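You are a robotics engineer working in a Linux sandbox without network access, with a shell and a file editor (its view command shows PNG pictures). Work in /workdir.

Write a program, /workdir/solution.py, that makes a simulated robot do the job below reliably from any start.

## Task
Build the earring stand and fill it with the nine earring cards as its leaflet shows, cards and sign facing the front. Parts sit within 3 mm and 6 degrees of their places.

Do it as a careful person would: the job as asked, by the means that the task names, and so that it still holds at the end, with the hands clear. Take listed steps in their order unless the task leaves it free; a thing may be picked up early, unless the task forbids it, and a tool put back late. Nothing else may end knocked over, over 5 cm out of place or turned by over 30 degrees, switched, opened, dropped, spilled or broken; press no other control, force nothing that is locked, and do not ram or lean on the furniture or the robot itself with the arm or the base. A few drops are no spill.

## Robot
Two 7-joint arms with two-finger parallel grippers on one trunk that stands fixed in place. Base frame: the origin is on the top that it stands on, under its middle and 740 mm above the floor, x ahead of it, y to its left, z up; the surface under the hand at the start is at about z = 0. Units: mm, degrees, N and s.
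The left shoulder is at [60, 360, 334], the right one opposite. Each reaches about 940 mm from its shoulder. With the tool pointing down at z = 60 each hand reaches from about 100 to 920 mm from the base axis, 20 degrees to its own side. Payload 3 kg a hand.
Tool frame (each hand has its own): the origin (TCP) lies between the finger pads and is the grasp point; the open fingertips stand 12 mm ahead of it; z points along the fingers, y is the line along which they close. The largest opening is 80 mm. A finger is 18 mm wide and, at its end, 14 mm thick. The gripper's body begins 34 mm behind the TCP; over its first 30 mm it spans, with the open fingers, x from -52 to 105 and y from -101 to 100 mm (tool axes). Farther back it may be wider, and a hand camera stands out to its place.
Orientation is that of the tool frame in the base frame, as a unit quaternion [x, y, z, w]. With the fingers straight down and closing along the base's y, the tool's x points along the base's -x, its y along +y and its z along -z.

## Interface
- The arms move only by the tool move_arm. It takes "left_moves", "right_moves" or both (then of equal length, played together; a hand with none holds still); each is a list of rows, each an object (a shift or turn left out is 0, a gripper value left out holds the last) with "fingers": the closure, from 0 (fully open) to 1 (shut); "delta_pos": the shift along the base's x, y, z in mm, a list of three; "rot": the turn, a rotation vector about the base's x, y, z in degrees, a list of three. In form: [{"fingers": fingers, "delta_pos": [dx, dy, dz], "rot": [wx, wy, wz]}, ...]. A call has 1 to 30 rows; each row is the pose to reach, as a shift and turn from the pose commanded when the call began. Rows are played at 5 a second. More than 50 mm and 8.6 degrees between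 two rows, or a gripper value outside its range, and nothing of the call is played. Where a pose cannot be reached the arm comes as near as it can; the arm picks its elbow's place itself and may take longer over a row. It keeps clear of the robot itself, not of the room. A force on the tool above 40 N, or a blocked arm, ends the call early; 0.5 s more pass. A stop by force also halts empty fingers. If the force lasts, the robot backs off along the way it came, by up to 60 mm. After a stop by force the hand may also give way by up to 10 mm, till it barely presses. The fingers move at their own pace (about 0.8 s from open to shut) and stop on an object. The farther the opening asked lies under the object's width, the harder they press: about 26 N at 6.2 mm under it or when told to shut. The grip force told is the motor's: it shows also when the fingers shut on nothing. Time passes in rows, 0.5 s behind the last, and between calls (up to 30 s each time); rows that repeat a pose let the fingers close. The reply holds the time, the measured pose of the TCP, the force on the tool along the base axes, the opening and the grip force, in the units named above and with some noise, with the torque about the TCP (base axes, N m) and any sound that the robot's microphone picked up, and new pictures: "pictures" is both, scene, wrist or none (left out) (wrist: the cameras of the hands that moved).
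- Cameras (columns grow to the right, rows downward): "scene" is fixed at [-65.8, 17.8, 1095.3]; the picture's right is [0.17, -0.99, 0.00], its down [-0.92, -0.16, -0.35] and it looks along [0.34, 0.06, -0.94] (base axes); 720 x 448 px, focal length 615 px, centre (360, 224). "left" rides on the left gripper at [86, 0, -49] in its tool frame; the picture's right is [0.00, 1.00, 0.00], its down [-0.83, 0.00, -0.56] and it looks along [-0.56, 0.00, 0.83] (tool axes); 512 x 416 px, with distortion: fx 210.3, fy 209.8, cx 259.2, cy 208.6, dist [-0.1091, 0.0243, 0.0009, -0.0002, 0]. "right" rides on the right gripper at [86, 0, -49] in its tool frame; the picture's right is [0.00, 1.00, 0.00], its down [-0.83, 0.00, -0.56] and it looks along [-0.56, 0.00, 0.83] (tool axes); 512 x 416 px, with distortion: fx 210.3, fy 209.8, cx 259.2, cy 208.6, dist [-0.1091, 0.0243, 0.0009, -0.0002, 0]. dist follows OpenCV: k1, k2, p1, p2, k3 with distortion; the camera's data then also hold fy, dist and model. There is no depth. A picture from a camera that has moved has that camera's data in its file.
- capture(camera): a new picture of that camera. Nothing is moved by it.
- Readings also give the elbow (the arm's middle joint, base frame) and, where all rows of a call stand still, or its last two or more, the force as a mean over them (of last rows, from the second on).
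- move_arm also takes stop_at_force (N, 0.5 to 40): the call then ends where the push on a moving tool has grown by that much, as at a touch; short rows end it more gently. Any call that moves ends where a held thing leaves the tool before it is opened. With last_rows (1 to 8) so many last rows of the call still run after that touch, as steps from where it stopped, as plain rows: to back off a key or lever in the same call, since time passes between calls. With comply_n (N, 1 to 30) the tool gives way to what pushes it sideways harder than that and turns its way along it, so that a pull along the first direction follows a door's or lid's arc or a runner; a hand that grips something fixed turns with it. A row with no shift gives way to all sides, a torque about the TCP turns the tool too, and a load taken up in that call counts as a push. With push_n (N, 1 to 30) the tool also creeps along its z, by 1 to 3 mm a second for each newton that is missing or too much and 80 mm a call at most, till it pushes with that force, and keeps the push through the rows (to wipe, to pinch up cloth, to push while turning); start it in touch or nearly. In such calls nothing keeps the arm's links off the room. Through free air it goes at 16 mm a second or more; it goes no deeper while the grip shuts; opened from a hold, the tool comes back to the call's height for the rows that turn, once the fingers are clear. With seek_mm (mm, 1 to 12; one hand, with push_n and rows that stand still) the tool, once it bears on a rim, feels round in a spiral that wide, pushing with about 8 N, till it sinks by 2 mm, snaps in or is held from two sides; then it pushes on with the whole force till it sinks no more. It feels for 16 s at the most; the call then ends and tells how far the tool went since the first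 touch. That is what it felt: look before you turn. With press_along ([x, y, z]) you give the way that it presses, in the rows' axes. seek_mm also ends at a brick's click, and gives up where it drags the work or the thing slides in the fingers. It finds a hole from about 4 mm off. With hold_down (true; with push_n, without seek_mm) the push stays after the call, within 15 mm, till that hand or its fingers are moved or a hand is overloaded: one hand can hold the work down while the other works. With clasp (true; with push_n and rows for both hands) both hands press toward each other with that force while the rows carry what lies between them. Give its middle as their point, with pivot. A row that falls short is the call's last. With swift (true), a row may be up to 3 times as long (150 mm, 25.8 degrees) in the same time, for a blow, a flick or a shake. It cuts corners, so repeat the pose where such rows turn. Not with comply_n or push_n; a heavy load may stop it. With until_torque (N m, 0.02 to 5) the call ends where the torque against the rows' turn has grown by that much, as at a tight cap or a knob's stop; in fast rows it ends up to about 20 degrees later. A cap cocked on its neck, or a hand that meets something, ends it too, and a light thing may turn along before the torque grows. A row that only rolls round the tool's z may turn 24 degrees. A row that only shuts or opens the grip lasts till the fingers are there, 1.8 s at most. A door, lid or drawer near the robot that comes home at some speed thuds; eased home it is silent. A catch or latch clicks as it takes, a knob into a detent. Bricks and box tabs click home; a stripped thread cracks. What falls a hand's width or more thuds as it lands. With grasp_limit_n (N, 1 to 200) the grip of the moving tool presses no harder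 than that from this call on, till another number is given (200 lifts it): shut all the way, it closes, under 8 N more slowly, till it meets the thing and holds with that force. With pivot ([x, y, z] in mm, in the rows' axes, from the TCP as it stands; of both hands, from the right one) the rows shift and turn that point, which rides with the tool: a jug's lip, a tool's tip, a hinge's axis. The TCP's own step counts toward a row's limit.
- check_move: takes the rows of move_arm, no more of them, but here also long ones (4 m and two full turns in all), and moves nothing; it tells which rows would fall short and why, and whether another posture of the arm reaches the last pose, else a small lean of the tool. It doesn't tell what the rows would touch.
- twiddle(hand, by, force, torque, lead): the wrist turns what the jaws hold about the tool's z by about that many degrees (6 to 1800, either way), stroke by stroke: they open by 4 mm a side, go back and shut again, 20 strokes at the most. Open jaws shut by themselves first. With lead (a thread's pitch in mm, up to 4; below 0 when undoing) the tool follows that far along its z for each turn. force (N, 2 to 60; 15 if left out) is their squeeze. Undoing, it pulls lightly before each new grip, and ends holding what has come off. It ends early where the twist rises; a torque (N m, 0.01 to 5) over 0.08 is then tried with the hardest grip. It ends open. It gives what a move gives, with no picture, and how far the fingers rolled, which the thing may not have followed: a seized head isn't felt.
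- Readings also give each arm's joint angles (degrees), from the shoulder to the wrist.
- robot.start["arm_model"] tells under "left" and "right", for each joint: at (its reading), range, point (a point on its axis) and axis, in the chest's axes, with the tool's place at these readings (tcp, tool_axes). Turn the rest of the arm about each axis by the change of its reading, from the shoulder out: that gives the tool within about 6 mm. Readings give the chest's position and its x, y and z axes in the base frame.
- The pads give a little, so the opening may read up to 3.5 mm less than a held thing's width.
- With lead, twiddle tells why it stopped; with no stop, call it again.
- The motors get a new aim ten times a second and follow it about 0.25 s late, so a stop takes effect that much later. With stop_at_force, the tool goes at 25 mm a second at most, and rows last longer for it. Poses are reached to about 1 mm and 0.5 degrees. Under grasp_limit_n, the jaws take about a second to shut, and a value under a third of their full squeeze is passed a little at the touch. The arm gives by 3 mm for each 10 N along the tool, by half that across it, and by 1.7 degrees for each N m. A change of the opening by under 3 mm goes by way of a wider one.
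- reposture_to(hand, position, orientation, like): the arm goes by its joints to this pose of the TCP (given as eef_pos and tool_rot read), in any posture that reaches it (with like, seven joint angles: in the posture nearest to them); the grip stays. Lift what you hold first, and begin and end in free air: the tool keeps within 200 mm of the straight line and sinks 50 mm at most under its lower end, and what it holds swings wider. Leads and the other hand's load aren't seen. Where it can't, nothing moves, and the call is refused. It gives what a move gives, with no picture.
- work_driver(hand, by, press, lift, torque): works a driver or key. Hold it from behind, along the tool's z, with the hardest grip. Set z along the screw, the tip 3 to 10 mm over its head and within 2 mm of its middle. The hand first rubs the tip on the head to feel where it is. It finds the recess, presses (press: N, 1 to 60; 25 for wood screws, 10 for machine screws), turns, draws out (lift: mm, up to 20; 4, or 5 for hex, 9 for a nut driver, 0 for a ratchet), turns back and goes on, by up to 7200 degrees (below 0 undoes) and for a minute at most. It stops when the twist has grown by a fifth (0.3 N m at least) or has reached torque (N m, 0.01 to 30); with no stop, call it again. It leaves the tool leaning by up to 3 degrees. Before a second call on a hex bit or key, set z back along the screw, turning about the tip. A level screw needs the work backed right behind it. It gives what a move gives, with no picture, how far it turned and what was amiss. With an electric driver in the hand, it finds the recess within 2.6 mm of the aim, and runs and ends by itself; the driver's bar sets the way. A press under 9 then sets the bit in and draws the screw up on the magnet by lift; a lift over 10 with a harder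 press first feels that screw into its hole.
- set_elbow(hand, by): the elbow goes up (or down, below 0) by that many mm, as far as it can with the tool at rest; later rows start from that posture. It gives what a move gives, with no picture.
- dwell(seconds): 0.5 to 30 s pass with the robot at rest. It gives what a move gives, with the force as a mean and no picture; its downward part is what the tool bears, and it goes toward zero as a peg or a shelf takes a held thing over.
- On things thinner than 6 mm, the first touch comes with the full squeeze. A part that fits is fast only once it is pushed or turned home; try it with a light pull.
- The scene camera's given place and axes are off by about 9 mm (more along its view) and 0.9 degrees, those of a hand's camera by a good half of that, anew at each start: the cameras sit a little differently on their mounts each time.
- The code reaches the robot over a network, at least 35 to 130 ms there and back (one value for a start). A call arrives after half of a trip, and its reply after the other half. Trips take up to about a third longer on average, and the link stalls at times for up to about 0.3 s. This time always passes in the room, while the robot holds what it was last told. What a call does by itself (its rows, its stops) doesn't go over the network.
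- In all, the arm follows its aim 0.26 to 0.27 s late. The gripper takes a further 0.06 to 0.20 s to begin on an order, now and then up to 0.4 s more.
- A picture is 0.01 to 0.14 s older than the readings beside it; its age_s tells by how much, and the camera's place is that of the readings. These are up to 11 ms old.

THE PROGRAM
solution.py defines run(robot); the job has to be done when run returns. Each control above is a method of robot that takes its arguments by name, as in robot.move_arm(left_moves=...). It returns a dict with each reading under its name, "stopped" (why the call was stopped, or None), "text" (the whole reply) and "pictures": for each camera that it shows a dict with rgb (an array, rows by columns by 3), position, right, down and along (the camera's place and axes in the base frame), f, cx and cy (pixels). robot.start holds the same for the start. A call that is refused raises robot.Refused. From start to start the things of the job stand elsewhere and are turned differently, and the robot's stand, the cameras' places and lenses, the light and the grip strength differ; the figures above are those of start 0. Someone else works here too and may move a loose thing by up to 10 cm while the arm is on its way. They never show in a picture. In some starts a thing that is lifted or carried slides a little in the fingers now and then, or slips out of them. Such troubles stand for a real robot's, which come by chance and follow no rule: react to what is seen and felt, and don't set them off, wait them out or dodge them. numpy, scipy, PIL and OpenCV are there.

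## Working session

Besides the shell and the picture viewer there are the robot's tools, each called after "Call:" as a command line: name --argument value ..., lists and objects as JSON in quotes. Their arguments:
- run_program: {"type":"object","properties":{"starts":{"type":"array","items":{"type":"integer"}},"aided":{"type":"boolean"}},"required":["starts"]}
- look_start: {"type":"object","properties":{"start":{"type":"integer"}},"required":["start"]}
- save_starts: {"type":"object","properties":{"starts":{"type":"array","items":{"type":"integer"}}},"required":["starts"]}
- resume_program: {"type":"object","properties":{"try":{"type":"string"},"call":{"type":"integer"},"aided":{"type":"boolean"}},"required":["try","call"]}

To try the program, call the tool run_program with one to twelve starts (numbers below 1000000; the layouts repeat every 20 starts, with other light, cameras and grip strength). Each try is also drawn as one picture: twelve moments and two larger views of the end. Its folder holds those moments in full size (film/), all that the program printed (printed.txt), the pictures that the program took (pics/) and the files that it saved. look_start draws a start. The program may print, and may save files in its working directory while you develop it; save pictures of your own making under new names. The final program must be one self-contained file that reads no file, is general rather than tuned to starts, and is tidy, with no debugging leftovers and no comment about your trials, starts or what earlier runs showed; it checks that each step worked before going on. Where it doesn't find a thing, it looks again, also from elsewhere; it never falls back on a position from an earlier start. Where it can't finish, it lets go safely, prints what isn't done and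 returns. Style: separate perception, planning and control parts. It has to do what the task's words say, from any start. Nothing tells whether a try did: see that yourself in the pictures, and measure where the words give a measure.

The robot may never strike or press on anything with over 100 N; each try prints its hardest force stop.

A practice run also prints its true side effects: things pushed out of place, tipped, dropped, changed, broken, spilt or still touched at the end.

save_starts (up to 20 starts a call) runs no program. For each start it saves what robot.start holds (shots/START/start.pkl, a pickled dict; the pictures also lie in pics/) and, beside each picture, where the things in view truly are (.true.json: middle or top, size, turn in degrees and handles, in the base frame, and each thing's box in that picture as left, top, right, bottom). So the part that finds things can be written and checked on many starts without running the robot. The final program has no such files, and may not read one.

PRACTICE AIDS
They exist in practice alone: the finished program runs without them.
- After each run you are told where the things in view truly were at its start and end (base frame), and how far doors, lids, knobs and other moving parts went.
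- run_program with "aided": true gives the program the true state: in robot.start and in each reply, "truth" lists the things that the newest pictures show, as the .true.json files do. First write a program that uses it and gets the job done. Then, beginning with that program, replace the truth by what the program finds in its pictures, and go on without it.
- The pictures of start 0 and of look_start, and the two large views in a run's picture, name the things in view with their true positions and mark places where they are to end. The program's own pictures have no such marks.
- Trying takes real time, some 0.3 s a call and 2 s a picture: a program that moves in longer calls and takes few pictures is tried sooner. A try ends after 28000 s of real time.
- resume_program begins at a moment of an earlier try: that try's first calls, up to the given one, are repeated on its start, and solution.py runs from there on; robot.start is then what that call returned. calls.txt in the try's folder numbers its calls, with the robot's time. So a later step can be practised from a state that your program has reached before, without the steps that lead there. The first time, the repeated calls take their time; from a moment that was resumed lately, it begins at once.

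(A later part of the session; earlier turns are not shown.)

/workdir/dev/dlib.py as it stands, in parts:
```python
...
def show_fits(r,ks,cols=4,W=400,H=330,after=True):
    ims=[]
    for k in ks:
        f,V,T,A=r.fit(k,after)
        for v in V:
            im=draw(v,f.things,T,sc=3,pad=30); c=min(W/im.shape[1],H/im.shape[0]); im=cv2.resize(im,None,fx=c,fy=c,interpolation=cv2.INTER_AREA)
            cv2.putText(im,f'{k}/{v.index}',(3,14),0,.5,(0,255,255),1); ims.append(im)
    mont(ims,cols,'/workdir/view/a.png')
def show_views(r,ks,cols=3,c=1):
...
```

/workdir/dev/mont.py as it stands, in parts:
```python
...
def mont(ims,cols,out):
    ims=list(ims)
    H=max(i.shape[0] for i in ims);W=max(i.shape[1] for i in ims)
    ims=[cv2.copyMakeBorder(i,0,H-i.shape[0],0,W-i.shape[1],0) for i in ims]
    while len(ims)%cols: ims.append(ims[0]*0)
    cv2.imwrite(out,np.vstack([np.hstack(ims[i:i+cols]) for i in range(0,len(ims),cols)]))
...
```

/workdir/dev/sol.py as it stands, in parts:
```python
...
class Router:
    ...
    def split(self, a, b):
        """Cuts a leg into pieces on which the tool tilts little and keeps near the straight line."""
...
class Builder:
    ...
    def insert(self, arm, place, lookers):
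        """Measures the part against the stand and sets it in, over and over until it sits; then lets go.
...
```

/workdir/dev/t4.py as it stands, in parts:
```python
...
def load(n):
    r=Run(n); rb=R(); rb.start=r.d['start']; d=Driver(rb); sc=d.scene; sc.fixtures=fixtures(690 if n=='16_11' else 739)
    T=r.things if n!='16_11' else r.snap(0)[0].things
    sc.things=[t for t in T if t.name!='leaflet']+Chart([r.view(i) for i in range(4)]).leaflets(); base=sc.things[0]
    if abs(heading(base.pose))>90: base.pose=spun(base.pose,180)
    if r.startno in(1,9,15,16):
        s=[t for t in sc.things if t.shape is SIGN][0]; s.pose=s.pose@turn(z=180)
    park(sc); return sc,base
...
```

Call:
run_program --starts '[193,195,196,197,198,199,201,202,203,204,211,214]'

```text
start 193: the program ran to its end; ended at 1494 s after 873 calls; force stops 0; side effects: none; picture: runs/051_start193/film.png
truly, at the start (base frame, mm): stepped cheek middle [233.0, -231.0, 66.0], turned -96.0 degrees; sign post middle [332.0, -241.0, 112.0], turned -96.0 degrees; stepped cheek middle [228.0, -275.0, 66.0], turned -96.0 degrees; sign post middle [328.0, -285.0, 112.0], turned -96.0 degrees; slotted rail middle [492.0, -191.0, 10.0], turned 100.0 degrees; slotted rail middle [363.0, -352.0, 10.0], turned -11.0 degrees; slotted rail middle [360.0, -484.0, 10.0], turned 15.0 degrees; earring sign middle [460.0, 204.0, 18.0], turned -90.0 degrees; pink drop earring card middle [217.0, 163.0, 38.0], turned -70.0 degrees; daisy earring card middle [197.0, 218.0, 38.0], turned -70.0 degrees; pink drop earring card middle [260.0, 178.0, 38.0], turned -70.0 degrees; daisy earring card middle [239.0, 234.0, 38.0], turned -70.0 degrees; yellow hoop earring card middle [238.0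, 107.0, 38.0], turned -70.0 degrees; daisy earring card middle [282.0, 249.0, 38.0], turned -70.0 degrees; yellow hoop earring card middle [280.0, 123.0, 38.0], turned -70.0 degrees; pink drop earring card middle [302.0, 194.0, 38.0], turned -70.0 degrees
truly, at the end (base frame, mm): stepped cheek middle [322.0, -167.0, 66.0], turned -90.0 degrees; sign post middle [400.0, -130.0, 112.0], turned -90.0 degrees; stepped cheek middle [322.0, 27.0, 66.0], turned -90.0 degrees; sign post middle [400.0, -10.0, 112.0], turned -90.0 degrees; slotted rail middle [275.0, -70.0, 55.0], turned 90.0 degrees; slotted rail middle [369.0, -70.0, 123.0], turned 90.0 degrees; slotted rail middle [321.0, -70.0, 89.0], turned 90.0 degrees; earring sign middle [401.0, -70.0, 216.0], turned -90.0 degrees; pink drop earring card middle [270.0, -12.0, 87.0], turned -90.0 degrees; daisy earring card middle [317.0, -11.0, 121.0], turned -90.0 degrees; pink drop earring card middle [364.0, -70.0, 155.0], turned -90.0 degrees; daisy earring card middle [317.0, -129.0, 121.0], turned -90.0 degrees; yellow hoop earring card middle [364.0, -11.0, 155.0], turned -90.0 degrees; daisy earring card middle [270.0, -70.0, 87.0], turned -90.0 degrees; yellow hoop earring card middle [317.0, -70.0, 121.0], turned -90.0 degrees; pink drop earring card middle [270.0, -129.0, 87.0], turned -90.0 degrees
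The stand is built and filled.

start 195: the program ran to its end; ended at 1841 s after 1126 calls; force stops 0; side effects: none; picture: runs/051_start195/film.png
truly, at the start (base frame, mm): stepped cheek middle [212.0, 137.0, 66.0], turned -102.0 degrees; sign post middle [310.0, 116.0, 112.0], turned -102.0 degrees; stepped cheek middle [203.0, 94.0, 66.0], turned -102.0 degrees; sign post middle [301.0, 73.0, 112.0], turned -102.0 degrees; slotted rail middle [351.0, 8.0, 10.0], turned 2.0 degrees; slotted rail middle [546.0, 127.0, 10.0], turned 101.0 degrees; slotted rail middle [384.0, -98.0, 10.0], turned 172.0 degrees; earring sign middle [424.0, 542.0, 18.0], turned 59.0 degrees; pink drop earring card middle [227.0, 599.0, 38.0], turned -82.0 degrees; daisy earring card middle [219.0, 657.0, 38.0], turned -82.0 degrees; pink drop earring card middle [272.0, 605.0, 38.0], turned -82.0 degrees; daisy earring card middle [263.0, 663.0, 38.0], turned -82.0 degrees; yellow hoop earring card middle [236.0, 540.0, 38.0], turned -82.0 degrees; daisy earring card middle [308.0, 670.0, 38.0], turned -82.0 degrees; yellow hoop earring card middle [280.0, 547.0, 38.0], turned -82.0 degrees; pink drop earring card middle [316.0, 612.0, 38.0], turned -82.0 degrees
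truly, at the end (base frame, mm): stepped cheek middle [322.0, 233.0, 66.0], turned -90.0 degrees; sign post middle [400.0, 390.0, 112.0], turned -60.0 degrees; stepped cheek middle [321.0, 427.0, 66.0], turned -90.0 degrees; sign post middle [400.0, 270.0, 112.0], turned -60.0 degrees; slotted rail middle [368.0, 330.0, 123.0], turned -90.0 degrees; slotted rail middle [322.0, 330.0, 89.0], turned -90.0 degrees; slotted rail middle [274.0, 330.0, 55.0], turned -90.0 degrees; earring sign middle [400.0, 330.0, 216.0], turned -90.0 degrees; pink drop earring card middle [270.0, 388.0, 87.0], turned -90.0 degrees; daisy earring card middle [317.0, 389.0, 121.0], turned -90.0 degrees; pink drop earring card middle [270.0, 271.0, 87.0], turned -90.0 degrees; daisy earring card middle [270.0, 330.0, 87.0], turned -90.0 degrees; yellow hoop earring card middle [317.0, 330.0, 121.0], turned -90.0 degrees; daisy earring card middle [317.0, 271.0, 121.0], turned -90.0 degrees; yellow hoop earring card middle [363.0, 389.0, 155.0], turned -90.0 degrees; pink drop earring card middle [364.0, 330.0, 155.0], turned -90.0 degrees
The stand is built and filled.

start 196: the program ran to its end; ended at 1668 s after 987 calls; force stops 0; side effects: none; picture: runs/051_start196/film.png
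truly, at the start (base frame, mm): stepped cheek middle [319.0, -128.0, 66.0], turned -96.0 degrees; sign post middle [418.0, -138.0, 112.0], turned -96.0 degrees; stepped cheek middle [314.0, -172.0, 66.0], turned -96.0 degrees; sign post middle [414.0, -182.0, 112.0], turned -96.0 degrees; slotted rail middle [316.0, -253.0, 10.0], turned -177.0 degrees; slotted rail middle [409.0, -300.0, 10.0], turned -3.0 degrees; slotted rail middle [381.0, -367.0, 10.0], turned -13.0 degrees; earring sign middle [428.0, 306.0, 18.0], turned 104.0 degrees; pink drop earring card middle [250.0, 325.0, 38.0], turned -99.0 degrees; daisy earring card middle [259.0, 383.0, 38.0], turned -99.0 degrees; pink drop earring card middle [294.0, 318.0, 38.0], turned -99.0 degrees; daisy earring card middle [304.0, 376.0, 38.0], turned -99.0 degrees; yellow hoop earring card middle [240.0, 267.0, 38.0], turned -99.0 degrees; daisy earring card middle [348.0, 369.0, 38.0], turned -99.0 degrees; yellow hoop earring card middle [285.0, 260.0, 38.0], turned -99.0 degrees; pink drop earring card middle [339.0, 311.0, 38.0], turned -99.0 degrees
truly, at the end (base frame, mm): stepped cheek middle [322.0, -67.0, 66.0], turned -90.0 degrees; sign post middle [400.0, 90.0, 112.0], turned -29.0 degrees; stepped cheek middle [322.0, 127.0, 66.0], turned -90.0 degrees; sign post middle [400.0, -30.0, 112.0], turned -90.0 degrees; slotted rail middle [274.0, 30.0, 55.0], turned -90.0 degrees; slotted rail middle [321.0, 30.0, 89.0], turned 90.0 degrees; slotted rail middle [368.0, 30.0, 123.0], turned 90.0 degrees; earring sign middle [401.0, 30.0, 216.0], turned -90.0 degrees; pink drop earring card middle [364.0, 30.0, 155.0], turned -90.0 degrees; daisy earring card middle [317.0, 88.0, 121.0],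 turned -90.0 degrees; pink drop earring card middle [270.0, 89.0, 87.0], turned -90.0 degrees; daisy earring card middle [317.0, -29.0, 121.0], turned -90.0 degrees; yellow hoop earring card middle [364.0, 89.0, 155.0], turned -90.0 degrees; daisy earring card middle [270.0, 30.0, 87.0], turned -90.0 degrees; yellow hoop earring card middle [364.0, -29.0, 155.0], turned -90.0 degrees; pink drop earring card middle [270.0, -28.0, 87.0], turned -90.0 degrees
The stand is built and filled.

start 197: the program ran to its end; ended at 1748 s after 1084 calls; force stops 0; side effects: none; picture: runs/051_start197/film.png
truly, at the start (base frame, mm): stepped cheek middle [348.0, -144.0, 66.0], turned -79.0 degrees; sign post middle [446.0, -124.0, 112.0], turned -79.0 degrees; stepped cheek middle [357.0, -187.0, 66.0], turned -79.0 degrees; sign post middle [455.0, -167.0, 112.0], turned -79.0 degrees; slotted rail middle [355.0, -247.0, 10.0], turned 0.0 degrees; slotted rail middle [355.0, -296.0, 10.0], turned 0.0 degrees; slotted rail middle [359.0, -385.0, 10.0], turned -163.0 degrees; earring sign middle [441.0, 305.0, 18.0], turned -90.0 degrees; pink drop earring card middle [237.0, 328.0, 38.0], turned -112.0 degrees; daisy earring card middle [260.0, 383.0, 38.0], turned -112.0 degrees; pink drop earring card middle [279.0, 311.0, 38.0], turned -112.0 degrees; daisy earring card middle [301.0, 366.0, 38.0], turned -112.0 degrees; yellow hoop earring card middle [215.0, 273.0, 38.0], turned -112.0 degrees; daisy earring card middle [343.0, 348.0, 38.0], turned -112.0 degrees; yellow hoop earring card middle [257.0, 256.0, 38.0], turned -112.0 degrees; pink drop earring card middle [321.0, 294.0, 38.0], turned -112.0 degrees
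truly, at the end (base frame, mm): stepped cheek middle [322.0, -67.0, 66.0], turned -90.0 degrees; sign post middle [400.0, 90.0, 112.0], turned -60.0 degrees; stepped cheek middle [322.0, 127.0, 66.0], turned -90.0 degrees; sign post middle [400.0, -30.0, 112.0], turned -90.0 degrees; slotted rail middle [322.0, 30.0, 89.0], turned -90.0 degrees; slotted rail middle [274.0, 30.0, 55.0], turned -90.0 degrees; slotted rail middle [369.0, 30.0, 123.0], turned -90.0 degrees; earring sign middle [400.0, 31.0, 216.0], turned 90.0 degrees; pink drop earring card middle [270.0, 89.0, 87.0], turned -90.0 degrees; daisy earring card middle [317.0, 89.0, 121.0], turned -90.0 degrees; pink drop earring card middle [364.0, 30.0, 155.0], turned -90.0 degrees; daisy earring card middle [270.0, 30.0, 87.0], turned -90.0 degrees; yellow hoop earring card middle [364.0, 89.0, 155.0], turned -90.0 degrees; daisy earring card middle [317.0, -28.0, 121.0], turned -90.0 degrees; yellow hoop earring card middle [364.0, -28.0, 155.0], turned -90.0 degrees; pink drop earring card middle [270.0, -28.0, 87.0], turned -90.0 degrees
sign: the sign slipped out of the fingers
The stand is built and filled.

start 198: the program ran to its end; ended at 1984 s after 1219 calls; force stops 0; side effects: none; picture: runs/051_start198/film.png
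truly, at the start (base frame, mm): stepped cheek middle [234.0, -182.0, 66.0], turned -87.0 degrees; sign post middle [334.0, -177.0, 112.0], turned -87.0 degrees; stepped cheek middle [236.0, -225.0, 66.0], turned -87.0 degrees; sign post middle [336.0, -221.0, 112.0], turned -87.0 degrees; slotted rail middle [394.0, -286.0, 10.0], turned -6.0 degrees; slotted rail middle [364.0, -343.0, 10.0], turned 4.0 degrees; slotted rail middle [348.0, -434.0, 10.0], turned -6.0 degrees; earring sign middle [445.0, 191.0, 18.0], turned -95.0 degrees; pink drop earring card middle [240.0, 257.0, 38.0], turned -75.0 degrees; yellow hoop earring card middle [212.0, 188.0, 38.0], turned -75.0 degrees; daisy earring card middle [268.0, 325.0, 38.0], turned -75.0 degrees; yellow hoop earring card middle [256.0, 200.0, 38.0], turned -75.0 degrees; pink drop earring card middle [284.0, 268.0, 38.0], turned -75.0 degrees; yellow hoop earring card middle [299.0, 211.0, 38.0], turned -75.0 degrees; earring stand leaflet middle [619.0, 200.0, 133.0], turned -87.0 degrees
truly, at the end (base frame, mm): stepped cheek middle [322.0, -117.0, 66.0], turned -90.0 degrees; sign post middle [400.0, 40.0, 112.0], turned -37.0 degrees; stepped cheek middle [322.0, 77.0, 66.0], turned -90.0 degrees; sign post middle [400.0, -80.0, 112.0], turned -90.0 degrees; slotted rail middle [369.0, -20.0, 123.0], turned 90.0 degrees; slotted rail middle [274.0, -20.0, 55.0], turned 90.0 degrees; slotted rail middle [322.0, -20.0, 89.0], turned 90.0 degrees; earring sign middle [400.0, -20.0, 216.0], turned -90.0 degrees; pink drop earring card middle [364.0, -20.0, 155.0], turned -90.0 degrees; daisy earring card middle [270.0, -19.0, 87.0], turned -90.0 degrees; pink drop earring card middle [270.0, 39.0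, 87.0], turned -90.0 degrees; daisy earring card middle [318.0, -80.0, 121.0], turned -90.0 degrees; yellow hoop earring card middle [364.0, 39.0, 155.0], turned -90.0 degrees; daisy earring card middle [317.0, 39.0, 121.0], turned -90.0 degrees; yellow hoop earring card middle [364.0, -79.0, 155.0], turned -90.0 degrees; pink drop earring card middle [270.0, -79.0, 87.0], turned -90.0 degrees
The stand is built and filled.

start 199: the program ran to its end; ended at 1951 s after 1217 calls; force stops 0; side effects: cn fill0 tipped; cn fill5 tipped; cn fill5 was pushed out of place; cn fill0 was pushed out of place; picture: runs/051_start199/film.png
truly, at the start (base frame, mm): stepped cheek middle [365.0, -232.0, 66.0], turned -98.0 degrees; sign post middle [464.0, -246.0, 112.0], turned -98.0 degrees; stepped cheek middle [359.0, -275.0, 66.0], turned -98.0 degrees; sign post middle [458.0, -290.0, 112.0], turned -98.0 degrees; slotted rail middle [358.0, -348.0, 10.0], turned 5.0 degrees; slotted rail middle [192.0, -474.0, 10.0], turned -177.0 degrees; slotted rail middle [535.0, -400.0, 10.0], turned 1.0 degrees; earring sign middle [382.0, 246.0, 18.0], turned -96.0 degrees; pink drop earring card middle [182.0, 211.0, 38.0], turned -121.0 degrees; daisy earring card middle [212.0, 261.0, 38.0], turned -121.0 degrees; pink drop earring card middle [221.0, 188.0, 38.0], turned -121.0 degrees; daisy earring card middle [251.0, 238.0, 38.0], turned -121.0 degrees; yellow hoop earring card middle [152.0, 160.0, 38.0], turned -121.0 degrees; daisy earring card middle [290.0, 215.0, 38.0], turned -121.0 degrees; yellow hoop earring card middle [190.0, 137.0, 38.0], turned -121.0 degrees; pink drop earring card middle [259.0, 164.0, 38.0], turned -121.0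 degrees
truly, at the end (base frame, mm): stepped cheek middle [322.0, 27.0, 66.0], turned -90.0 degrees; sign post middle [400.0, -10.0, 112.0], turned -70.0 degrees; stepped cheek middle [322.0, -167.0, 66.0], turned -90.0 degrees; sign post middle [400.0, -130.0, 112.0], turned -60.0 degrees; slotted rail middle [322.0, -70.0, 89.0], turned -90.0 degrees; slotted rail middle [368.0, -70.0, 123.0], turned -90.0 degrees; slotted rail middle [274.0, -70.0, 55.0], turned 90.0 degrees; earring sign middle [400.0, -70.0, 216.0], turned -90.0 degrees; pink drop earring card middle [364.0, -70.0, 155.0], turned -90.0 degrees; daisy earring card middle [317.0, -11.0, 121.0], turned -90.0 degrees; pink drop earring card middle [270.0, -128.0, 87.0], turned -90.0 degrees; daisy earring card middle [317.0, -129.0, 121.0], turned -90.0 degrees; yellow hoop earring card middle [364.0, -129.0, 155.0], turned -90.0 degrees; daisy earring card middle [270.0, -70.0, 87.0], turned -90.0 degrees; yellow hoop earring card middle [317.0, -70.0, 121.0], turned -90.0 degrees; pink drop earring card middle [270.0, -10.0, 87.0], turned -90.0 degrees
middle rail: the rail slipped out of the fingers
middle rail: the rail slipped out of the fingers
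The stand is built and filled.

start 201: the program ran to its end; ended at 1936 s after 1206 calls; force stops 0; side effects: none; picture: runs/051_start201/film.png
truly, at the start (base frame, mm): stepped cheek middle [324.0, -238.0, 66.0], turned -100.0 degrees; sign post middle [422.0, -255.0, 112.0], turned -100.0 degrees; stepped cheek middle [316.0, -281.0, 66.0], turned -100.0 degrees; sign post middle [415.0, -298.0, 112.0], turned -100.0 degrees; slotted rail middle [381.0, -353.0, 10.0], turned 2.0 degrees; slotted rail middle [375.0, -408.0, 10.0], turned -9.0 degrees; slotted rail middle [319.0, -500.0, 10.0], turned -6.0 degrees; earring sign middle [420.0, 164.0, 18.0], turned 113.0 degrees; pink drop earring card middle [220.0, 181.0, 38.0], turned -92.0 degrees; daisy earring card middle [222.0, 240.0, 38.0], turned -92.0 degrees; pink drop earring card middle [265.0, 179.0, 38.0], turned -92.0 degrees; daisy earring card middle [267.0, 238.0, 38.0], turned -92.0 degrees; yellow hoop earring card middle [218.0, 122.0, 38.0], turned -92.0 degrees; daisy earring card middle [312.0, 237.0, 38.0], turned -92.0 degrees; yellow hoop earring card middle [263.0, 120.0, 38.0], turned -92.0 degrees; pink drop earring card middle [310.0, 178.0, 38.0], turned -92.0 degrees
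truly, at the end (base frame, mm): stepped cheek middle [322.0, 27.0, 66.0], turned -90.0 degrees; sign post middle [400.0, -10.0, 112.0], turned -90.0 degrees; stepped cheek middle [322.0, -167.0, 66.0], turned -90.0 degrees; sign post middle [400.0, -130.0, 112.0], turned -90.0 degrees; slotted rail middle [368.0, -70.0, 123.0], turned 90.0 degrees; slotted rail middle [274.0, -70.0, 55.0], turned 90.0 degrees; slotted rail middle [322.0, -70.0, 89.0], turned 90.0 degrees; earring sign middle [400.0, -70.0, 216.0], turned -90.0 degrees; pink drop earring card middle [270.0, -11.0, 87.0], turned -90.0 degrees; daisy earring card middle [317.0, -11.0, 121.0], turned -90.0 degrees; pink drop earring card middle [270.0, -128.0, 87.0], turned -90.0 degrees; daisy earring card middle [270.0, -69.0, 87.0], turned -90.0 degrees; yellow hoop earring card middle [317.0, -69.0, 121.0], turned -90.0 degrees; daisy earring card middle [317.0, -128.0, 121.0], turned -90.0 degrees; yellow hoop earring card middle [364.0, -11.0, 155.0], turned -90.0 degrees; pink drop earring card middle [364.0, -70.0, 155.0], turned -90.0 degrees
middle rail: the rail slipped out of the fingers
left card on the middle rail: the daisy card slipped out of the fingers
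sign: the sign slipped out of the fingers
The stand is built and filled.

start 202: the program ran to its end; ended at 1852 s after 1149 calls; force stops 0; side effects: none; picture: runs/051_start202/film.png
truly, at the start (base frame, mm): stepped cheek middle [219.0, 250.0, 66.0], turned -86.0 degrees; sign post middle [319.0, 256.0, 112.0], turned -86.0 degrees; stepped cheek middle [222.0, 206.0, 66.0], turned -86.0 degrees; sign post middle [322.0, 212.0, 112.0], turned -86.0 degrees; slotted rail middle [370.0, 156.0, 10.0], turned 0.0 degrees; slotted rail middle [607.0, 181.0, 10.0], turned -20.0 degrees; slotted rail middle [317.0, 16.0, 10.0], turned -13.0 degrees; earring sign middle [381.0, 717.0, 18.0], turned -98.0 degrees; pink drop earring card middle [179.0, 690.0, 38.0], turned -76.0 degrees; daisy earring card middle [165.0, 747.0, 38.0], turned -76.0 degrees; pink drop earring card middle [223.0, 701.0, 38.0], turned -76.0 degrees; daisy earring card middle [209.0, 758.0, 38.0], turned -76.0 degrees; yellow hoop earring card middle [194.0, 633.0, 38.0], turned -76.0 degrees; daisy earring card middle [253.0, 769.0, 38.0], turned -76.0 degrees; yellow hoop earring card middle [237.0, 643.0, 38.0], turned -76.0 degrees; pink drop earring card middle [267.0, 711.0, 38.0], turned -76.0 degrees
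truly, at the end (base frame, mm): stepped cheek middle [321.0, 333.0, 66.0], turned -90.0 degrees; sign post middle [400.0, 370.0, 112.0], turned -59.0 degrees; stepped cheek middle [321.0, 527.0, 66.0], turned -90.0 degrees; sign post middle [400.0, 491.0, 112.0], turned -30.0 degrees; slotted rail middle [368.0, 430.0, 123.0], turned -90.0 degrees; slotted rail middle [321.0, 430.0, 89.0], turned 90.0 degrees; slotted rail middle [274.0, 430.0, 55.0], turned -90.0 degrees; earring sign middle [401.0, 431.0, 216.0], turned -90.0 degrees; pink drop earring card middle [270.0, 372.0, 87.0], turned -90.0 degrees; daisy earring card middle [316.0, 489.0, 121.0], turned -90.0 degrees; pink drop earring card middle [270.0, 489.0, 87.0], turned -90.0 degrees; daisy earring card middle [270.0, 430.0, 87.0], turned -90.0 degrees; yellow hoop earring card middle [316.0, 429.0, 121.0], turned -90.0 degrees; daisy earring card middle [317.0, 370.0, 121.0], turned -90.0 degrees; yellow hoop earring card middle [363.0, 370.0, 155.0], turned -90.0 degrees; pink drop earring card middle [363.0, 429.0, 155.0], turned -90.0 degrees
The stand is built and filled.

start 203: the program ran to its end; ended at 1473 s after 863 calls; force stops 0; side effects: none; picture: runs/051_start203/film.png
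truly, at the start (base frame, mm): stepped cheek middle [325.0, -94.0, 66.0], turned -86.0 degrees; sign post middle [425.0, -88.0, 112.0], turned -86.0 degrees; stepped cheek middle [328.0, -138.0, 66.0], turned -86.0 degrees; sign post middle [428.0, -132.0, 112.0], turned -86.0 degrees; slotted rail middle [242.0, -202.0, 10.0], turned 4.0 degrees; slotted rail middle [316.0, -250.0, 10.0], turned 0.0 degrees; slotted rail middle [312.0, -334.0, 10.0], turned -17.0 degrees; earring sign middle [448.0, 297.0, 18.0], turned -102.0 degrees; pink drop earring card middle [251.0, 337.0, 38.0], turned -102.0 degrees; daisy earring card middle [263.0, 394.0, 38.0], turned -102.0 degrees; pink drop earring card middle [295.0, 328.0, 38.0], turned -102.0 degrees; daisy earring card middle [307.0, 385.0, 38.0], turned -102.0 degrees; yellow hoop earring card middle [239.0, 279.0, 38.0], turned -102.0 degrees; daisy earring card middle [351.0, 376.0, 38.0], turned -102.0 degrees; yellow hoop earring card middle [283.0, 270.0, 38.0], turned -102.0 degrees; pink drop earring card middle [339.0, 319.0, 38.0], turned -102.0 degrees
truly, at the end (base frame, mm): stepped cheek middle [322.0, 177.0, 66.0], turned -90.0 degrees; sign post middle [399.0, 140.0, 112.0], turned -60.0 degrees; stepped cheek middle [322.0, -17.0, 66.0], turned -90.0 degrees; sign post middle [400.0, 20.0, 112.0], turned -90.0 degrees; slotted rail middle [368.0, 80.0, 123.0], turned 90.0 degrees; slotted rail middle [274.0, 80.0, 55.0], turned 90.0 degrees; slotted rail middle [321.0, 80.0, 89.0], turned 90.0 degrees; earring sign middle [400.0, 80.0, 216.0], turned -90.0 degrees; pink drop earring card middle [270.0, 138.0, 87.0], turned -90.0 degrees; daisy earring card middle [317.0, 139.0, 121.0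], turned -90.0 degrees; pink drop earring card middle [270.0, 21.0, 87.0], turned -90.0 degrees; daisy earring card middle [317.0, 22.0, 121.0], turned -90.0 degrees; yellow hoop earring card middle [364.0, 22.0, 155.0], turned -90.0 degrees; daisy earring card middle [270.0, 80.0, 87.0], turned -90.0 degrees; yellow hoop earring card middle [364.0, 140.0, 155.0], turned -90.0 degrees; pink drop earring card middle [364.0, 81.0, 155.0], turned -90.0 degrees
The stand is built and filled.

start 204: the program ran to its end; ended at 1625 s after 977 calls; force stops 0; side effects: none; picture: runs/051_start204/film.png
truly, at the start (base frame, mm): stepped cheek middle [361.0, -244.0, 66.0], turned -96.0 degrees; sign post middle [460.0, -254.0, 112.0], turned -96.0 degrees; stepped cheek middle [356.0, -288.0, 66.0], turned -96.0 degrees; sign post middle [456.0, -298.0, 112.0], turned -96.0 degrees; slotted rail middle [363.0, -353.0, 10.0], turned 4.0 degrees; slotted rail middle [355.0, -396.0, 10.0], turned 0.0 degrees; slotted rail middle [269.0, -477.0, 10.0], turned 9.0 degrees; earring sign middle [418.0, 157.0, 18.0], turned -83.0 degrees; pink drop earring card middle [181.0, 209.0, 38.0], turned -113.0 degrees; daisy earring card middle [204.0, 264.0, 38.0], turned -113.0 degrees; pink drop earring card middle [222.0, 192.0, 38.0], turned -113.0 degrees; daisy earring card middle [246.0, 246.0, 38.0], turned -113.0 degrees; yellow hoop earring card middle [158.0, 155.0, 38.0], turned -113.0 degrees; daisy earring card middle [287.0, 228.0, 38.0], turned -113.0 degrees; yellow hoop earring card middle [199.0, 137.0, 38.0], turned -113.0 degrees; pink drop earring card middle [264.0, 174.0, 38.0], turned -113.0 degrees
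truly, at the end (base frame, mm): stepped cheek middle [322.0, -167.0, 66.0], turned -90.0 degrees; sign post middle [400.0, -10.0, 112.0], turned -30.0 degrees; stepped cheek middle [322.0, 27.0, 66.0], turned -90.0 degrees; sign post middle [400.0, -130.0, 112.0], turned -90.0 degrees; slotted rail middle [274.0, -70.0, 55.0], turned 90.0 degrees; slotted rail middle [321.0, -71.0, 89.0], turned 90.0 degrees; slotted rail middle [369.0, -71.0, 123.0], turned 90.0 degrees; earring sign middle [400.0, -70.0, 216.0], turned -90.0 degrees; pink drop earring card middle [364.0, -71.0, 155.0], turned -90.0 degrees; daisy earring card middle [317.0, -129.0, 121.0], turned -90.0 degrees; pink drop earring card middle [270.0, -10.0, 87.0], turned -90.0 degrees; daisy earring card middle [317.0, -12.0, 121.0], turned -90.0 degrees; yellow hoop earring card middle [364.0, -129.0, 155.0], turned -90.0 degrees; daisy earring card middle [270.0, -69.0, 87.0], turned -90.0 degrees; yellow hoop earring card middle [317.0, -70.0, 121.0], turned -90.0 degrees; pink drop earring card middle [270.0, -128.0, 87.0], turned -90.0 degrees
The stand is built and filled.

start 211: the program ran to its end; ended at 1580 s after 901 calls; force stops 0; side effects: none; picture: runs/051_start211/film.png
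truly, at the start (base frame, mm): stepped cheek middle [188.0, -125.0, 66.0], turned -81.0 degrees; sign post middle [287.0, -109.0, 112.0], turned -81.0 degrees; stepped cheek middle [195.0, -168.0, 66.0], turned -81.0 degrees; sign post middle [294.0, -153.0, 112.0], turned -81.0 degrees; slotted rail middle [540.0, 16.0, 10.0], turned 65.0 degrees; slotted rail middle [494.0, -152.0, 10.0], turned 175.0 degrees; slotted rail middle [443.0, -222.0, 10.0], turned 1.0 degrees; earring sign middle [410.0, 325.0, 18.0], turned -90.0 degrees; pink drop earring card middle [248.0, 371.0, 38.0], turned -105.0 degrees; daisy earring card middle [264.0, 428.0, 38.0], turned -105.0 degrees; pink drop earring card middle [292.0, 359.0, 38.0], turned -105.0 degrees; daisy earring card middle [307.0, 416.0, 38.0], turned -105.0 degrees; yellow hoop earring card middle [233.0, 314.0, 38.0], turned -105.0 degrees; daisy earring card middle [351.0, 404.0, 38.0], turned -105.0 degrees; yellow hoop earring card middle [276.0, 303.0, 38.0], turned -105.0 degrees; pink drop earring card middle [335.0, 348.0, 38.0], turned -105.0 degrees
truly, at the end (base frame, mm): stepped cheek middle [272.0, -17.0, 66.0], turned -90.0 degrees; sign post middle [350.0, 20.0, 112.0], turned -60.0 degrees; stepped cheek middle [272.0, 177.0, 66.0], turned -90.0 degrees; sign post middle [350.0, 140.0, 112.0], turned -60.0 degrees; slotted rail middle [224.0, 80.0, 55.0], turned 90.0 degrees; slotted rail middle [272.0, 80.0, 89.0], turned 90.0 degrees; slotted rail middle [319.0, 80.0, 123.0], turned -90.0 degrees; earring sign middle [350.0, 80.0, 216.0], turned -90.0 degrees; pink drop earring card middle [314.0, 80.0, 155.0], turned -90.0 degrees; daisy earring card middle [267.0, 140.0, 121.0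], turned -90.0 degrees; pink drop earring card middle [220.0, 140.0, 87.0], turned -90.0 degrees; daisy earring card middle [267.0, 22.0, 121.0], turned -90.0 degrees; yellow hoop earring card middle [267.0, 81.0, 121.0], turned -90.0 degrees; daisy earring card middle [220.0, 81.0, 87.0], turned -90.0 degrees; yellow hoop earring card middle [314.0, 21.0, 155.0], turned -90.0 degrees; pink drop earring card middle [220.0, 22.0, 87.0], turned -90.0 degrees
The stand is built and filled.

start 214: the program ran to its end; ended at 2010 s after 1224 calls; force stops 0; side effects: none; picture: runs/051_start214/film.png
truly, at the start (base frame, mm): stepped cheek middle [203.0, 172.0, 66.0], turned -96.0 degrees; sign post middle [303.0, 162.0, 112.0], turned -96.0 degrees; stepped cheek middle [198.0, 129.0, 66.0], turned -96.0 degrees; sign post middle [298.0, 118.0, 112.0], turned -96.0 degrees; slotted rail middle [354.0, 71.0, 10.0], turned 0.0 degrees; slotted rail middle [336.0, -8.0, 10.0], turned -9.0 degrees; slotted rail middle [243.0, -116.0, 10.0], turned 1.0 degrees; earring sign middle [402.0, 629.0, 18.0], turned -96.0 degrees; pink drop earring card middle [230.0, 559.0, 38.0], turned -81.0 degrees; daisy earring card middle [221.0, 617.0, 38.0], turned -81.0 degrees; pink drop earring card middle [274.0, 566.0, 38.0], turned -81.0 degrees; daisy earring card middle [265.0, 624.0, 38.0], turned -81.0 degrees; yellow hoop earring card middle [239.0, 500.0, 38.0], turned -81.0 degrees; daisy earring card middle [310.0, 631.0, 38.0], turned -81.0 degrees; yellow hoop earring card middle [283.0, 507.0, 38.0], turned -81.0 degrees; pink drop earring card middle [319.0, 572.0, 38.0], turned -81.0 degrees
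truly, at the end (base frame, mm): stepped cheek middle [322.0, 233.0, 66.0], turned -90.0 degrees; sign post middle [400.0, 270.0, 112.0], turned -60.0 degrees; stepped cheek middle [321.0, 427.0, 66.0], turned -90.0 degrees; sign post middle [400.0, 390.0, 112.0], turned -60.0 degrees; slotted rail middle [322.0, 330.0, 89.0], turned 90.0 degrees; slotted rail middle [274.0, 330.0, 55.0], turned 90.0 degrees; slotted rail middle [368.0, 330.0, 123.0], turned -90.0 degrees; earring sign middle [401.0, 331.0, 216.0], turned -90.0 degrees; pink drop earring card middle [269.0, 389.0, 87.0], turned -90.0 degrees; daisy earring card middle [317.0, 388.0, 121.0], turned -90.0 degrees; pink drop earring card middle [363.0, 329.0, 155.0], turned -90.0 degrees; daisy earring card middle [269.0, 330.0, 87.0], turned -90.0 degrees; yellow hoop earring card middle [363.0, 389.0, 155.0], turned -90.0 degrees; daisy earring card middle [317.0, 270.0, 121.0], turned -90.0 degrees; yellow hoop earring card middle [317.0, 329.0, 121.0], turned -90.0 degrees; pink drop earring card middle [270.0, 271.0, 87.0], turned -90.0 degrees
left card on the bottom rail: the right arm was stopped on its way
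The stand is built and filled.
```

View /workdir/runs/051_start197/film.png

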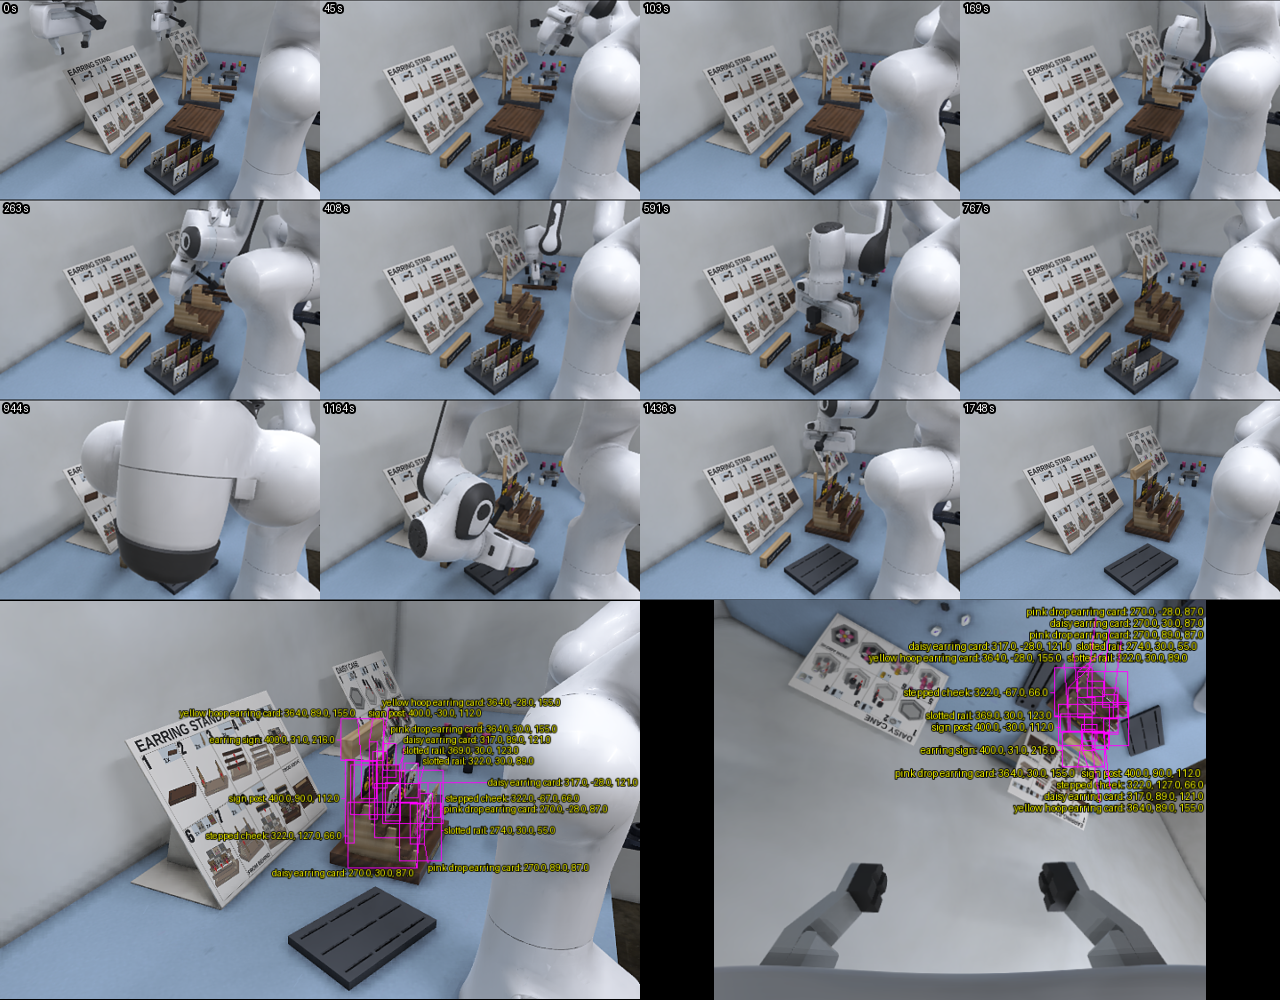

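```bash
cd /workdir; ls runs/051_start197; ls runs/051_start197/pics | grep png | sort -n | tail -n 36 | tr '\n' ' '; echo; tail -n 3 runs/051_start197/calls.txt | cut -c1-300; grep -n -i "left the tool\|stopp" runs/051_start197/calls.txt | grep -v "as much" | cut -c1-200 | head; f=$(ls runs/051_start197/pics/*.json | tail -1); cat $f | tr -d ' \n' | cut -c1-600
```

```text
calls.txt
film
film.png
pics
printed.txt
solution.py
887_right.png 895_left.png 909_left.png 911_right.png 918_left.png 920_right.png 928_left.png 942_left.png 944_right.png 956_left.png 958_right.png 967_right.png 973_right.png 982_left.png 992_left.png 998_left.png 1009_right.png 1017_left.png 1023_right.png 1028_right.png 1035_left.png 1041_left.png 1056_left.png 1058_right.png 1065_left.png 1067_right.png 1074_right.png 1076_left.png 1099_right.png 1102_left.png 1121_right.png 1123_left.png 1130_right.png 1132_left.png 1142_right.png 1147_right.png 
1081 1743.9 s reposture_to
1082 1745.4 s reposture_to
1083 1747.8 s reposture_to
{"position":[336.7,-104.6,212.2],"right":[0.8736,0.1887,0.4487],"down":[0.3263,-0.9111,-0.252],"along":[0.3611,0.3665,-0.8574],"f":210.3,"cx":259.2,"cy":208.6,"fy":209.8,"dist":[-0.1091,0.0243,0.0009,-0.0002,0],"model":"radial","age_s":0.055}
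```

```bash
cd /workdir && dev/py - <<'E'
import sys; sys.path.insert(0,'dev')
from dlib import *
d='runs/051_start197/pics/'
F=sorted(glob.glob(d+'*.png'),key=lambda f:int(os.path.basename(f).split('_')[0]))[-23:]
ims=[]
for f in F:
    im=cv2.imread(f); j=json.load(open(f[:-3]+'json'))
    if j['down'][2]>0: im=im[::-1,::-1]
    im=cv2.resize(im,None,fx=.5,fy=.5,interpolation=cv2.INTER_AREA); cv2.putText(im,os.path.basename(f)[:-4],(3,14),0,.5,(0,255,255),1); ims.append(im)
mont(ims,6,'view/a.png')
E
sed -n '/def find_fallen/,/def look_over/p' dev/src/50_survey.py; grep -n "open_flips" dev/src/*.py | cut -c1-190
```

```text
    def find_fallen(self, part, guesses=()):
        """Finds a part that may lie or lean anyhow. A pose is believed once pictures from nearby bear it out."""
        things, views, before = self.scene.things, [], part.pose
        others = [thing for thing in things if thing is not part]
        for distance in (240, 420):
            views += self.looks_at(part.middle, distance, np.add(ALL_ROUND, next(self.other_angles)), things)
            chart = Chart(views, part.middle[:2] - 1.2 * distance, part.middle[:2] + 1.2 * distance)
            poses = itertools.chain([part.pose, *guesses], likely_poses(part, chart, others, self.scene.fixtures))
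            for part.pose in views and best_fits(part, poses, views, things)[:3]:
                near = list(self.looks_at(part.middle, 130 + part.shape.size.max() / 3, ALL_ROUND[:3], [part]))
                if locate(anyhow(part), near + views[-4:], things, widenings=(0, 1)) > FOUND:
                    part.carrier = part.carrier if length(part.middle - carry(before, part.shape.middle)) < 10 else None
                    part.pose = rolled_level(part.pose) if part.shape is POST else part.pose
                    part.open_flips = part.shape.flips
                    settle_flip(part, near + views, things)
                    return
            part.pose = before
        raise Trouble(f"the {part.name} is not to be found")

    def look_over(self, without):
dev/src/10_shapes.py:163:    `open_flips` are those of its shape's flips that no picture has ruled out yet."""
dev/src/10_shapes.py:168:    open_flips: list = ()
dev/src/21_fit.py:195:    credit = [0.35] + [0.32 * any(np.allclose(flip, other) for other in thing.open_flips) for flip in flips[1:]]
dev/src/21_fit.py:199:    thing.open_flips = [inverse(flips[best]) @ flips[k] for k in others if evidence[k] > evidence[best] - 0.2]
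dev/src/22_find.py:165:    base.open_flips = BASE.flips
dev/src/31_routes.py:174:    return np.r_[SHOWING[:6], SHOWING[6] - 180] if turned_away and arm.load.open_flips else SHOWING
dev/src/50_survey.py:132:                    part.open_flips = part.shape.flips
dev/src/50_survey.py:148:        views, sign.open_flips = [], [turn(z=180)]
dev/src/50_survey.py:153:            if not sign.open_flips:
```

View /workdir/view/a.png

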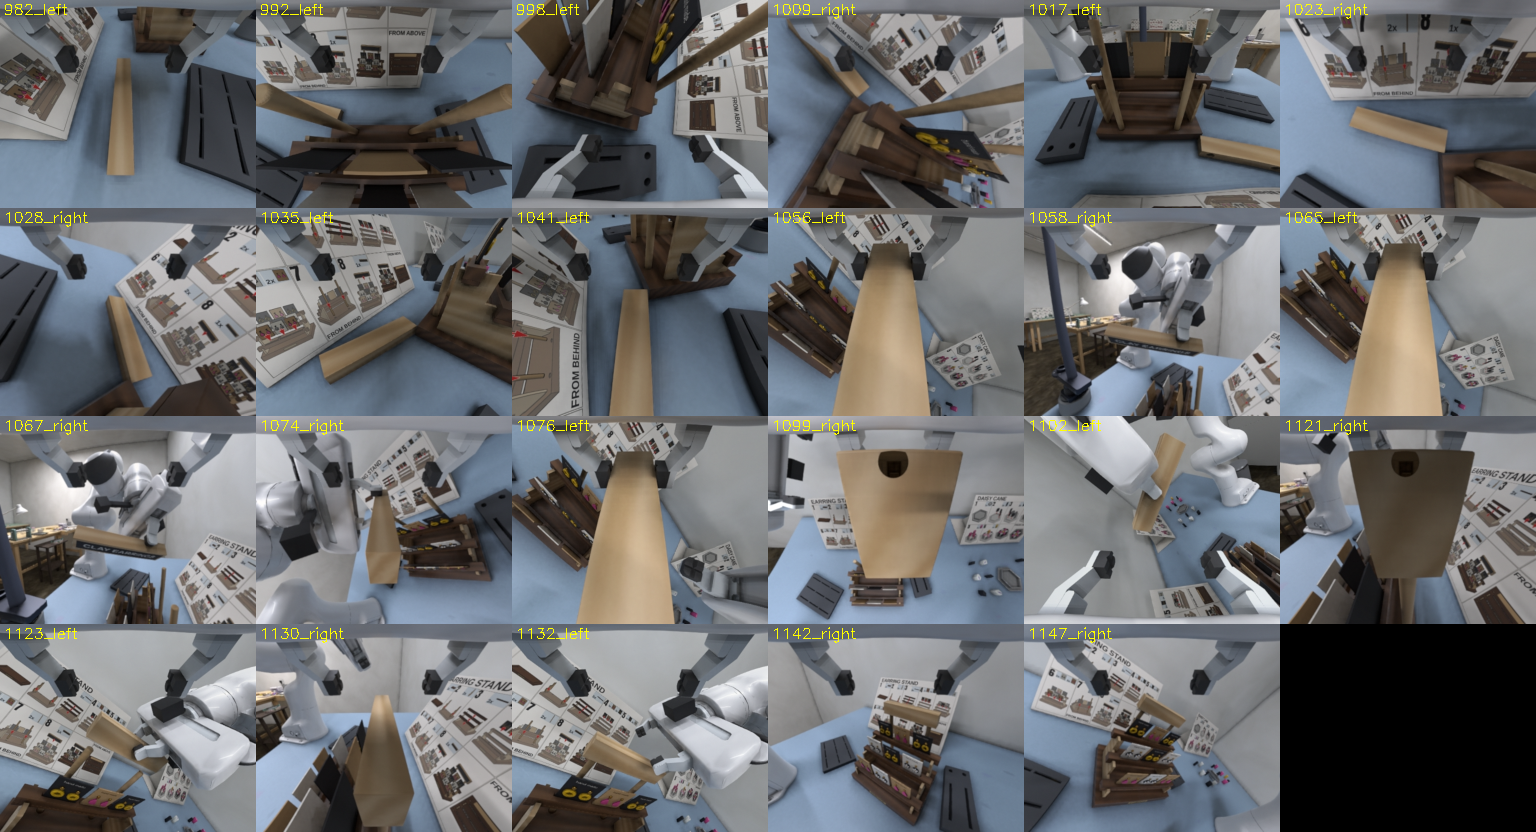

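```bash
cd /workdir && sed -n '/def look_over/,$p' dev/src/50_survey.py; sed -n '/^class View/,/def pixels/p' dev/src/20_views.py; grep -n "^def contrast" -A5 dev/src/20_views.py; sed -n 168,202p dev/src/31_routes.py; grep -n "^class Marking" -A10 dev/src/10_shapes.py; grep -n "HALF_TURNS =" dev/src/*.py
```

```text
    def look_over(self, without):
        """Finds all the loose things of the kit again but one."""
        views = self.overview(*OVERVIEW)
        for thing in self.scene.things:
            if not thing.carrier and thing is not without and thing.shape is not LEAFLET:
                self.is_in_place(thing, best_views(views, thing.corners))

    def read_sign(self, sign):
        """Looks at the sign's sides until it is clear which one is lettered."""
        directions = [(heading(sign.pose) + azimuth, 45) for azimuth in (0, 180, 35, 145)]
        views, sign.open_flips = [], [turn(z=180)]
        for view in self.looks_at(carry(sign.pose, SIGN.inner[:12]), 190, directions, [sign]):
            if self.is_in_place(sign, [view]):
                views.append(view)
                settle_flip(sign, views, self.scene.things)
            if not sign.open_flips:
                return

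    def run(self):
        scene = self.scene
        first = [self.driver.view_in(self.driver.robot.start, arm) for arm in scene.arms.values()]
        scene.fixtures = Solids.join([fixtures(Chart(first).far_edge() - 15), UNSEEN])
        self.overview(*OVERVIEW)
        self.find_all([BASE])
        base = scene.things[0]
        self.circle(base, ((0, 80, 340, 90), (0, 75, 340, 270), (0, 65, 420, 0)))
        for _ in range(2):
            calibrate(base, self.views, self.mounts)
        chart = Chart(self.views)
        scene.things += chart.leaflets()
        self.find_all([HOLDER, RACK, RAIL, SIGN])
        known = Solids.join([solids_of(scene.things), *(Solids.balls(arm.chain.foot()) for arm in scene.arms.values())])
        clutter = chart.clutter(known)
        scene.fixtures, scene.meeting_y = Solids.join([fixtures(chart.far_edge() - 5), clutter]), meeting_line(clutter)
        self.circle(base, ((-40, 45, 200, 180), (0, 75, 170, 90), (40, 45, 200, 180)))
        calibrate(base, self.views, self.mounts)
        self.read_sign(next(thing for thing in scene.things if thing.shape is SIGN))
        return base
class View:
    """A picture of a hand camera. All views of one camera share its mount, which is refined in place;
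    `slack` takes up what is left of this view's pose error, and `cover` is the robot as it stood.
    `table_colour` is given as that camera usually shows it, and is then adapted to the picture's exposure."""
    picture: dict
    tool: np.ndarray
    mount: np.ndarray
    cover: Solids
    table_colour: np.ndarray
    slack: np.ndarray = field(default_factory=shift)

    def __post_init__(self):
        lighter = np.mean(table_colour_in(self.picture) - self.table_colour)
        self.table_colour = self.table_colour + np.clip(lighter / 2, -0.15, 0.3)

    @property
    def pose(self):
        return self.tool @ self.mount @ self.slack

    def pixels(self, points):
28:def contrast(tones, others):
29-    """From 0 to 1: how clearly the tones differ from the others."""
30-    return np.minimum(length((tones - others) * np.float32((2.0, 3.5, 6.0))), 1)
31-
32-
33-def table_colour_in(picture):
    roll_cost: float = 0.3


def showing(arm):
    """The posture in which the arm shows its load to the other: the front, if it is open which way round it is."""
    turned_away = (arm.chain.tools(SHOWING)[0] @ arm.grip)[1, 0] * arm.side < 0
    return np.r_[SHOWING[:6], SHOWING[6] - 180] if turned_away and arm.load.open_flips else SHOWING


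def face_sights(part):
    """Wishes for a picture of either broad side of a part in the air."""
    normal = part.pose[:3, part.shape.size.argmin()]
    return [Sight(carry(part.pose, part.shape.inner[:12]), np.degrees(np.arctan2(y, x)),
                  np.clip(np.degrees(np.arcsin(-z)), 20, 70), 110 + part.shape.size.max() / 2) for x, y, z in (normal, -normal)]


def viewpoints(scene, arm, sight, subjects, partner_postures):
    """Yields (cost, posture) for pictures that come near the wish. The subjects don't count as hiding the points."""
    obstacles, gripper = scene.obstacles(arm, (), partner_postures), arm.gripper()
    cover = Solids.join([solids_of(thing for thing in scene.things if thing not in subjects), scene.partner(arm).solids()])
    points = np.reshape(sight.points, (-1, 3))
    rolls = {sight.roll + off: sight.roll_cost * abs(off) / 90 for off in range(-135, 181, 45)}
    to_tool = np.array([turn(y=90) @ turn(z=roll - 90) @ turn(x=-15) @ inverse(arm.mount) for roll in rolls])
    options = []
    for swung, dipped, farther in itertools.product(np.arange(-2, 2.1, 0.5), (-12, 0, 12, 24), (1, 1.3, 1.7)):
        eye = (shift(*points.mean(0)) @ turn(z=sight.azimuth + swung * sight.swing) @ turn(y=sight.dip + dipped)
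               @ shift(-sight.distance * farther))
        cost = swung ** 2 + (dipped / 15) ** 2 + 4 * (farther - 1) + 8 * cover.hide(eye[:3, 3], points).mean()
        options += [(cost + extra, tool) for extra, tool in zip(rolls.values(), eye @ to_tool)]

    def work_out(tool):
        found = hand_room(gripper, [tool], obstacles)[0] > 18 and best_postures(arm, [tool], gripper, obstacles)
        return found and (found[0], found[1][0])

    return cheapest_first(sorted(options, key=cost_of), work_out)
48:class Marking:
49-    """Points on one face (holes, earrings, lettering) that differ in colour from the plain points near them.
50-    The bolder the marking, the greater a difference is asked of it."""
51-    normal: np.ndarray
52-    points: np.ndarray
53-    plain: np.ndarray
54-    boldness: float = 1.0
55-
56-
57-HALF_TURNS = ((180, 0, 0), (0, 180, 0), (0, 0, 180))
58-
dev/src/10_shapes.py:57:HALF_TURNS = ((180, 0, 0), (0, 180, 0), (0, 0, 180))
```

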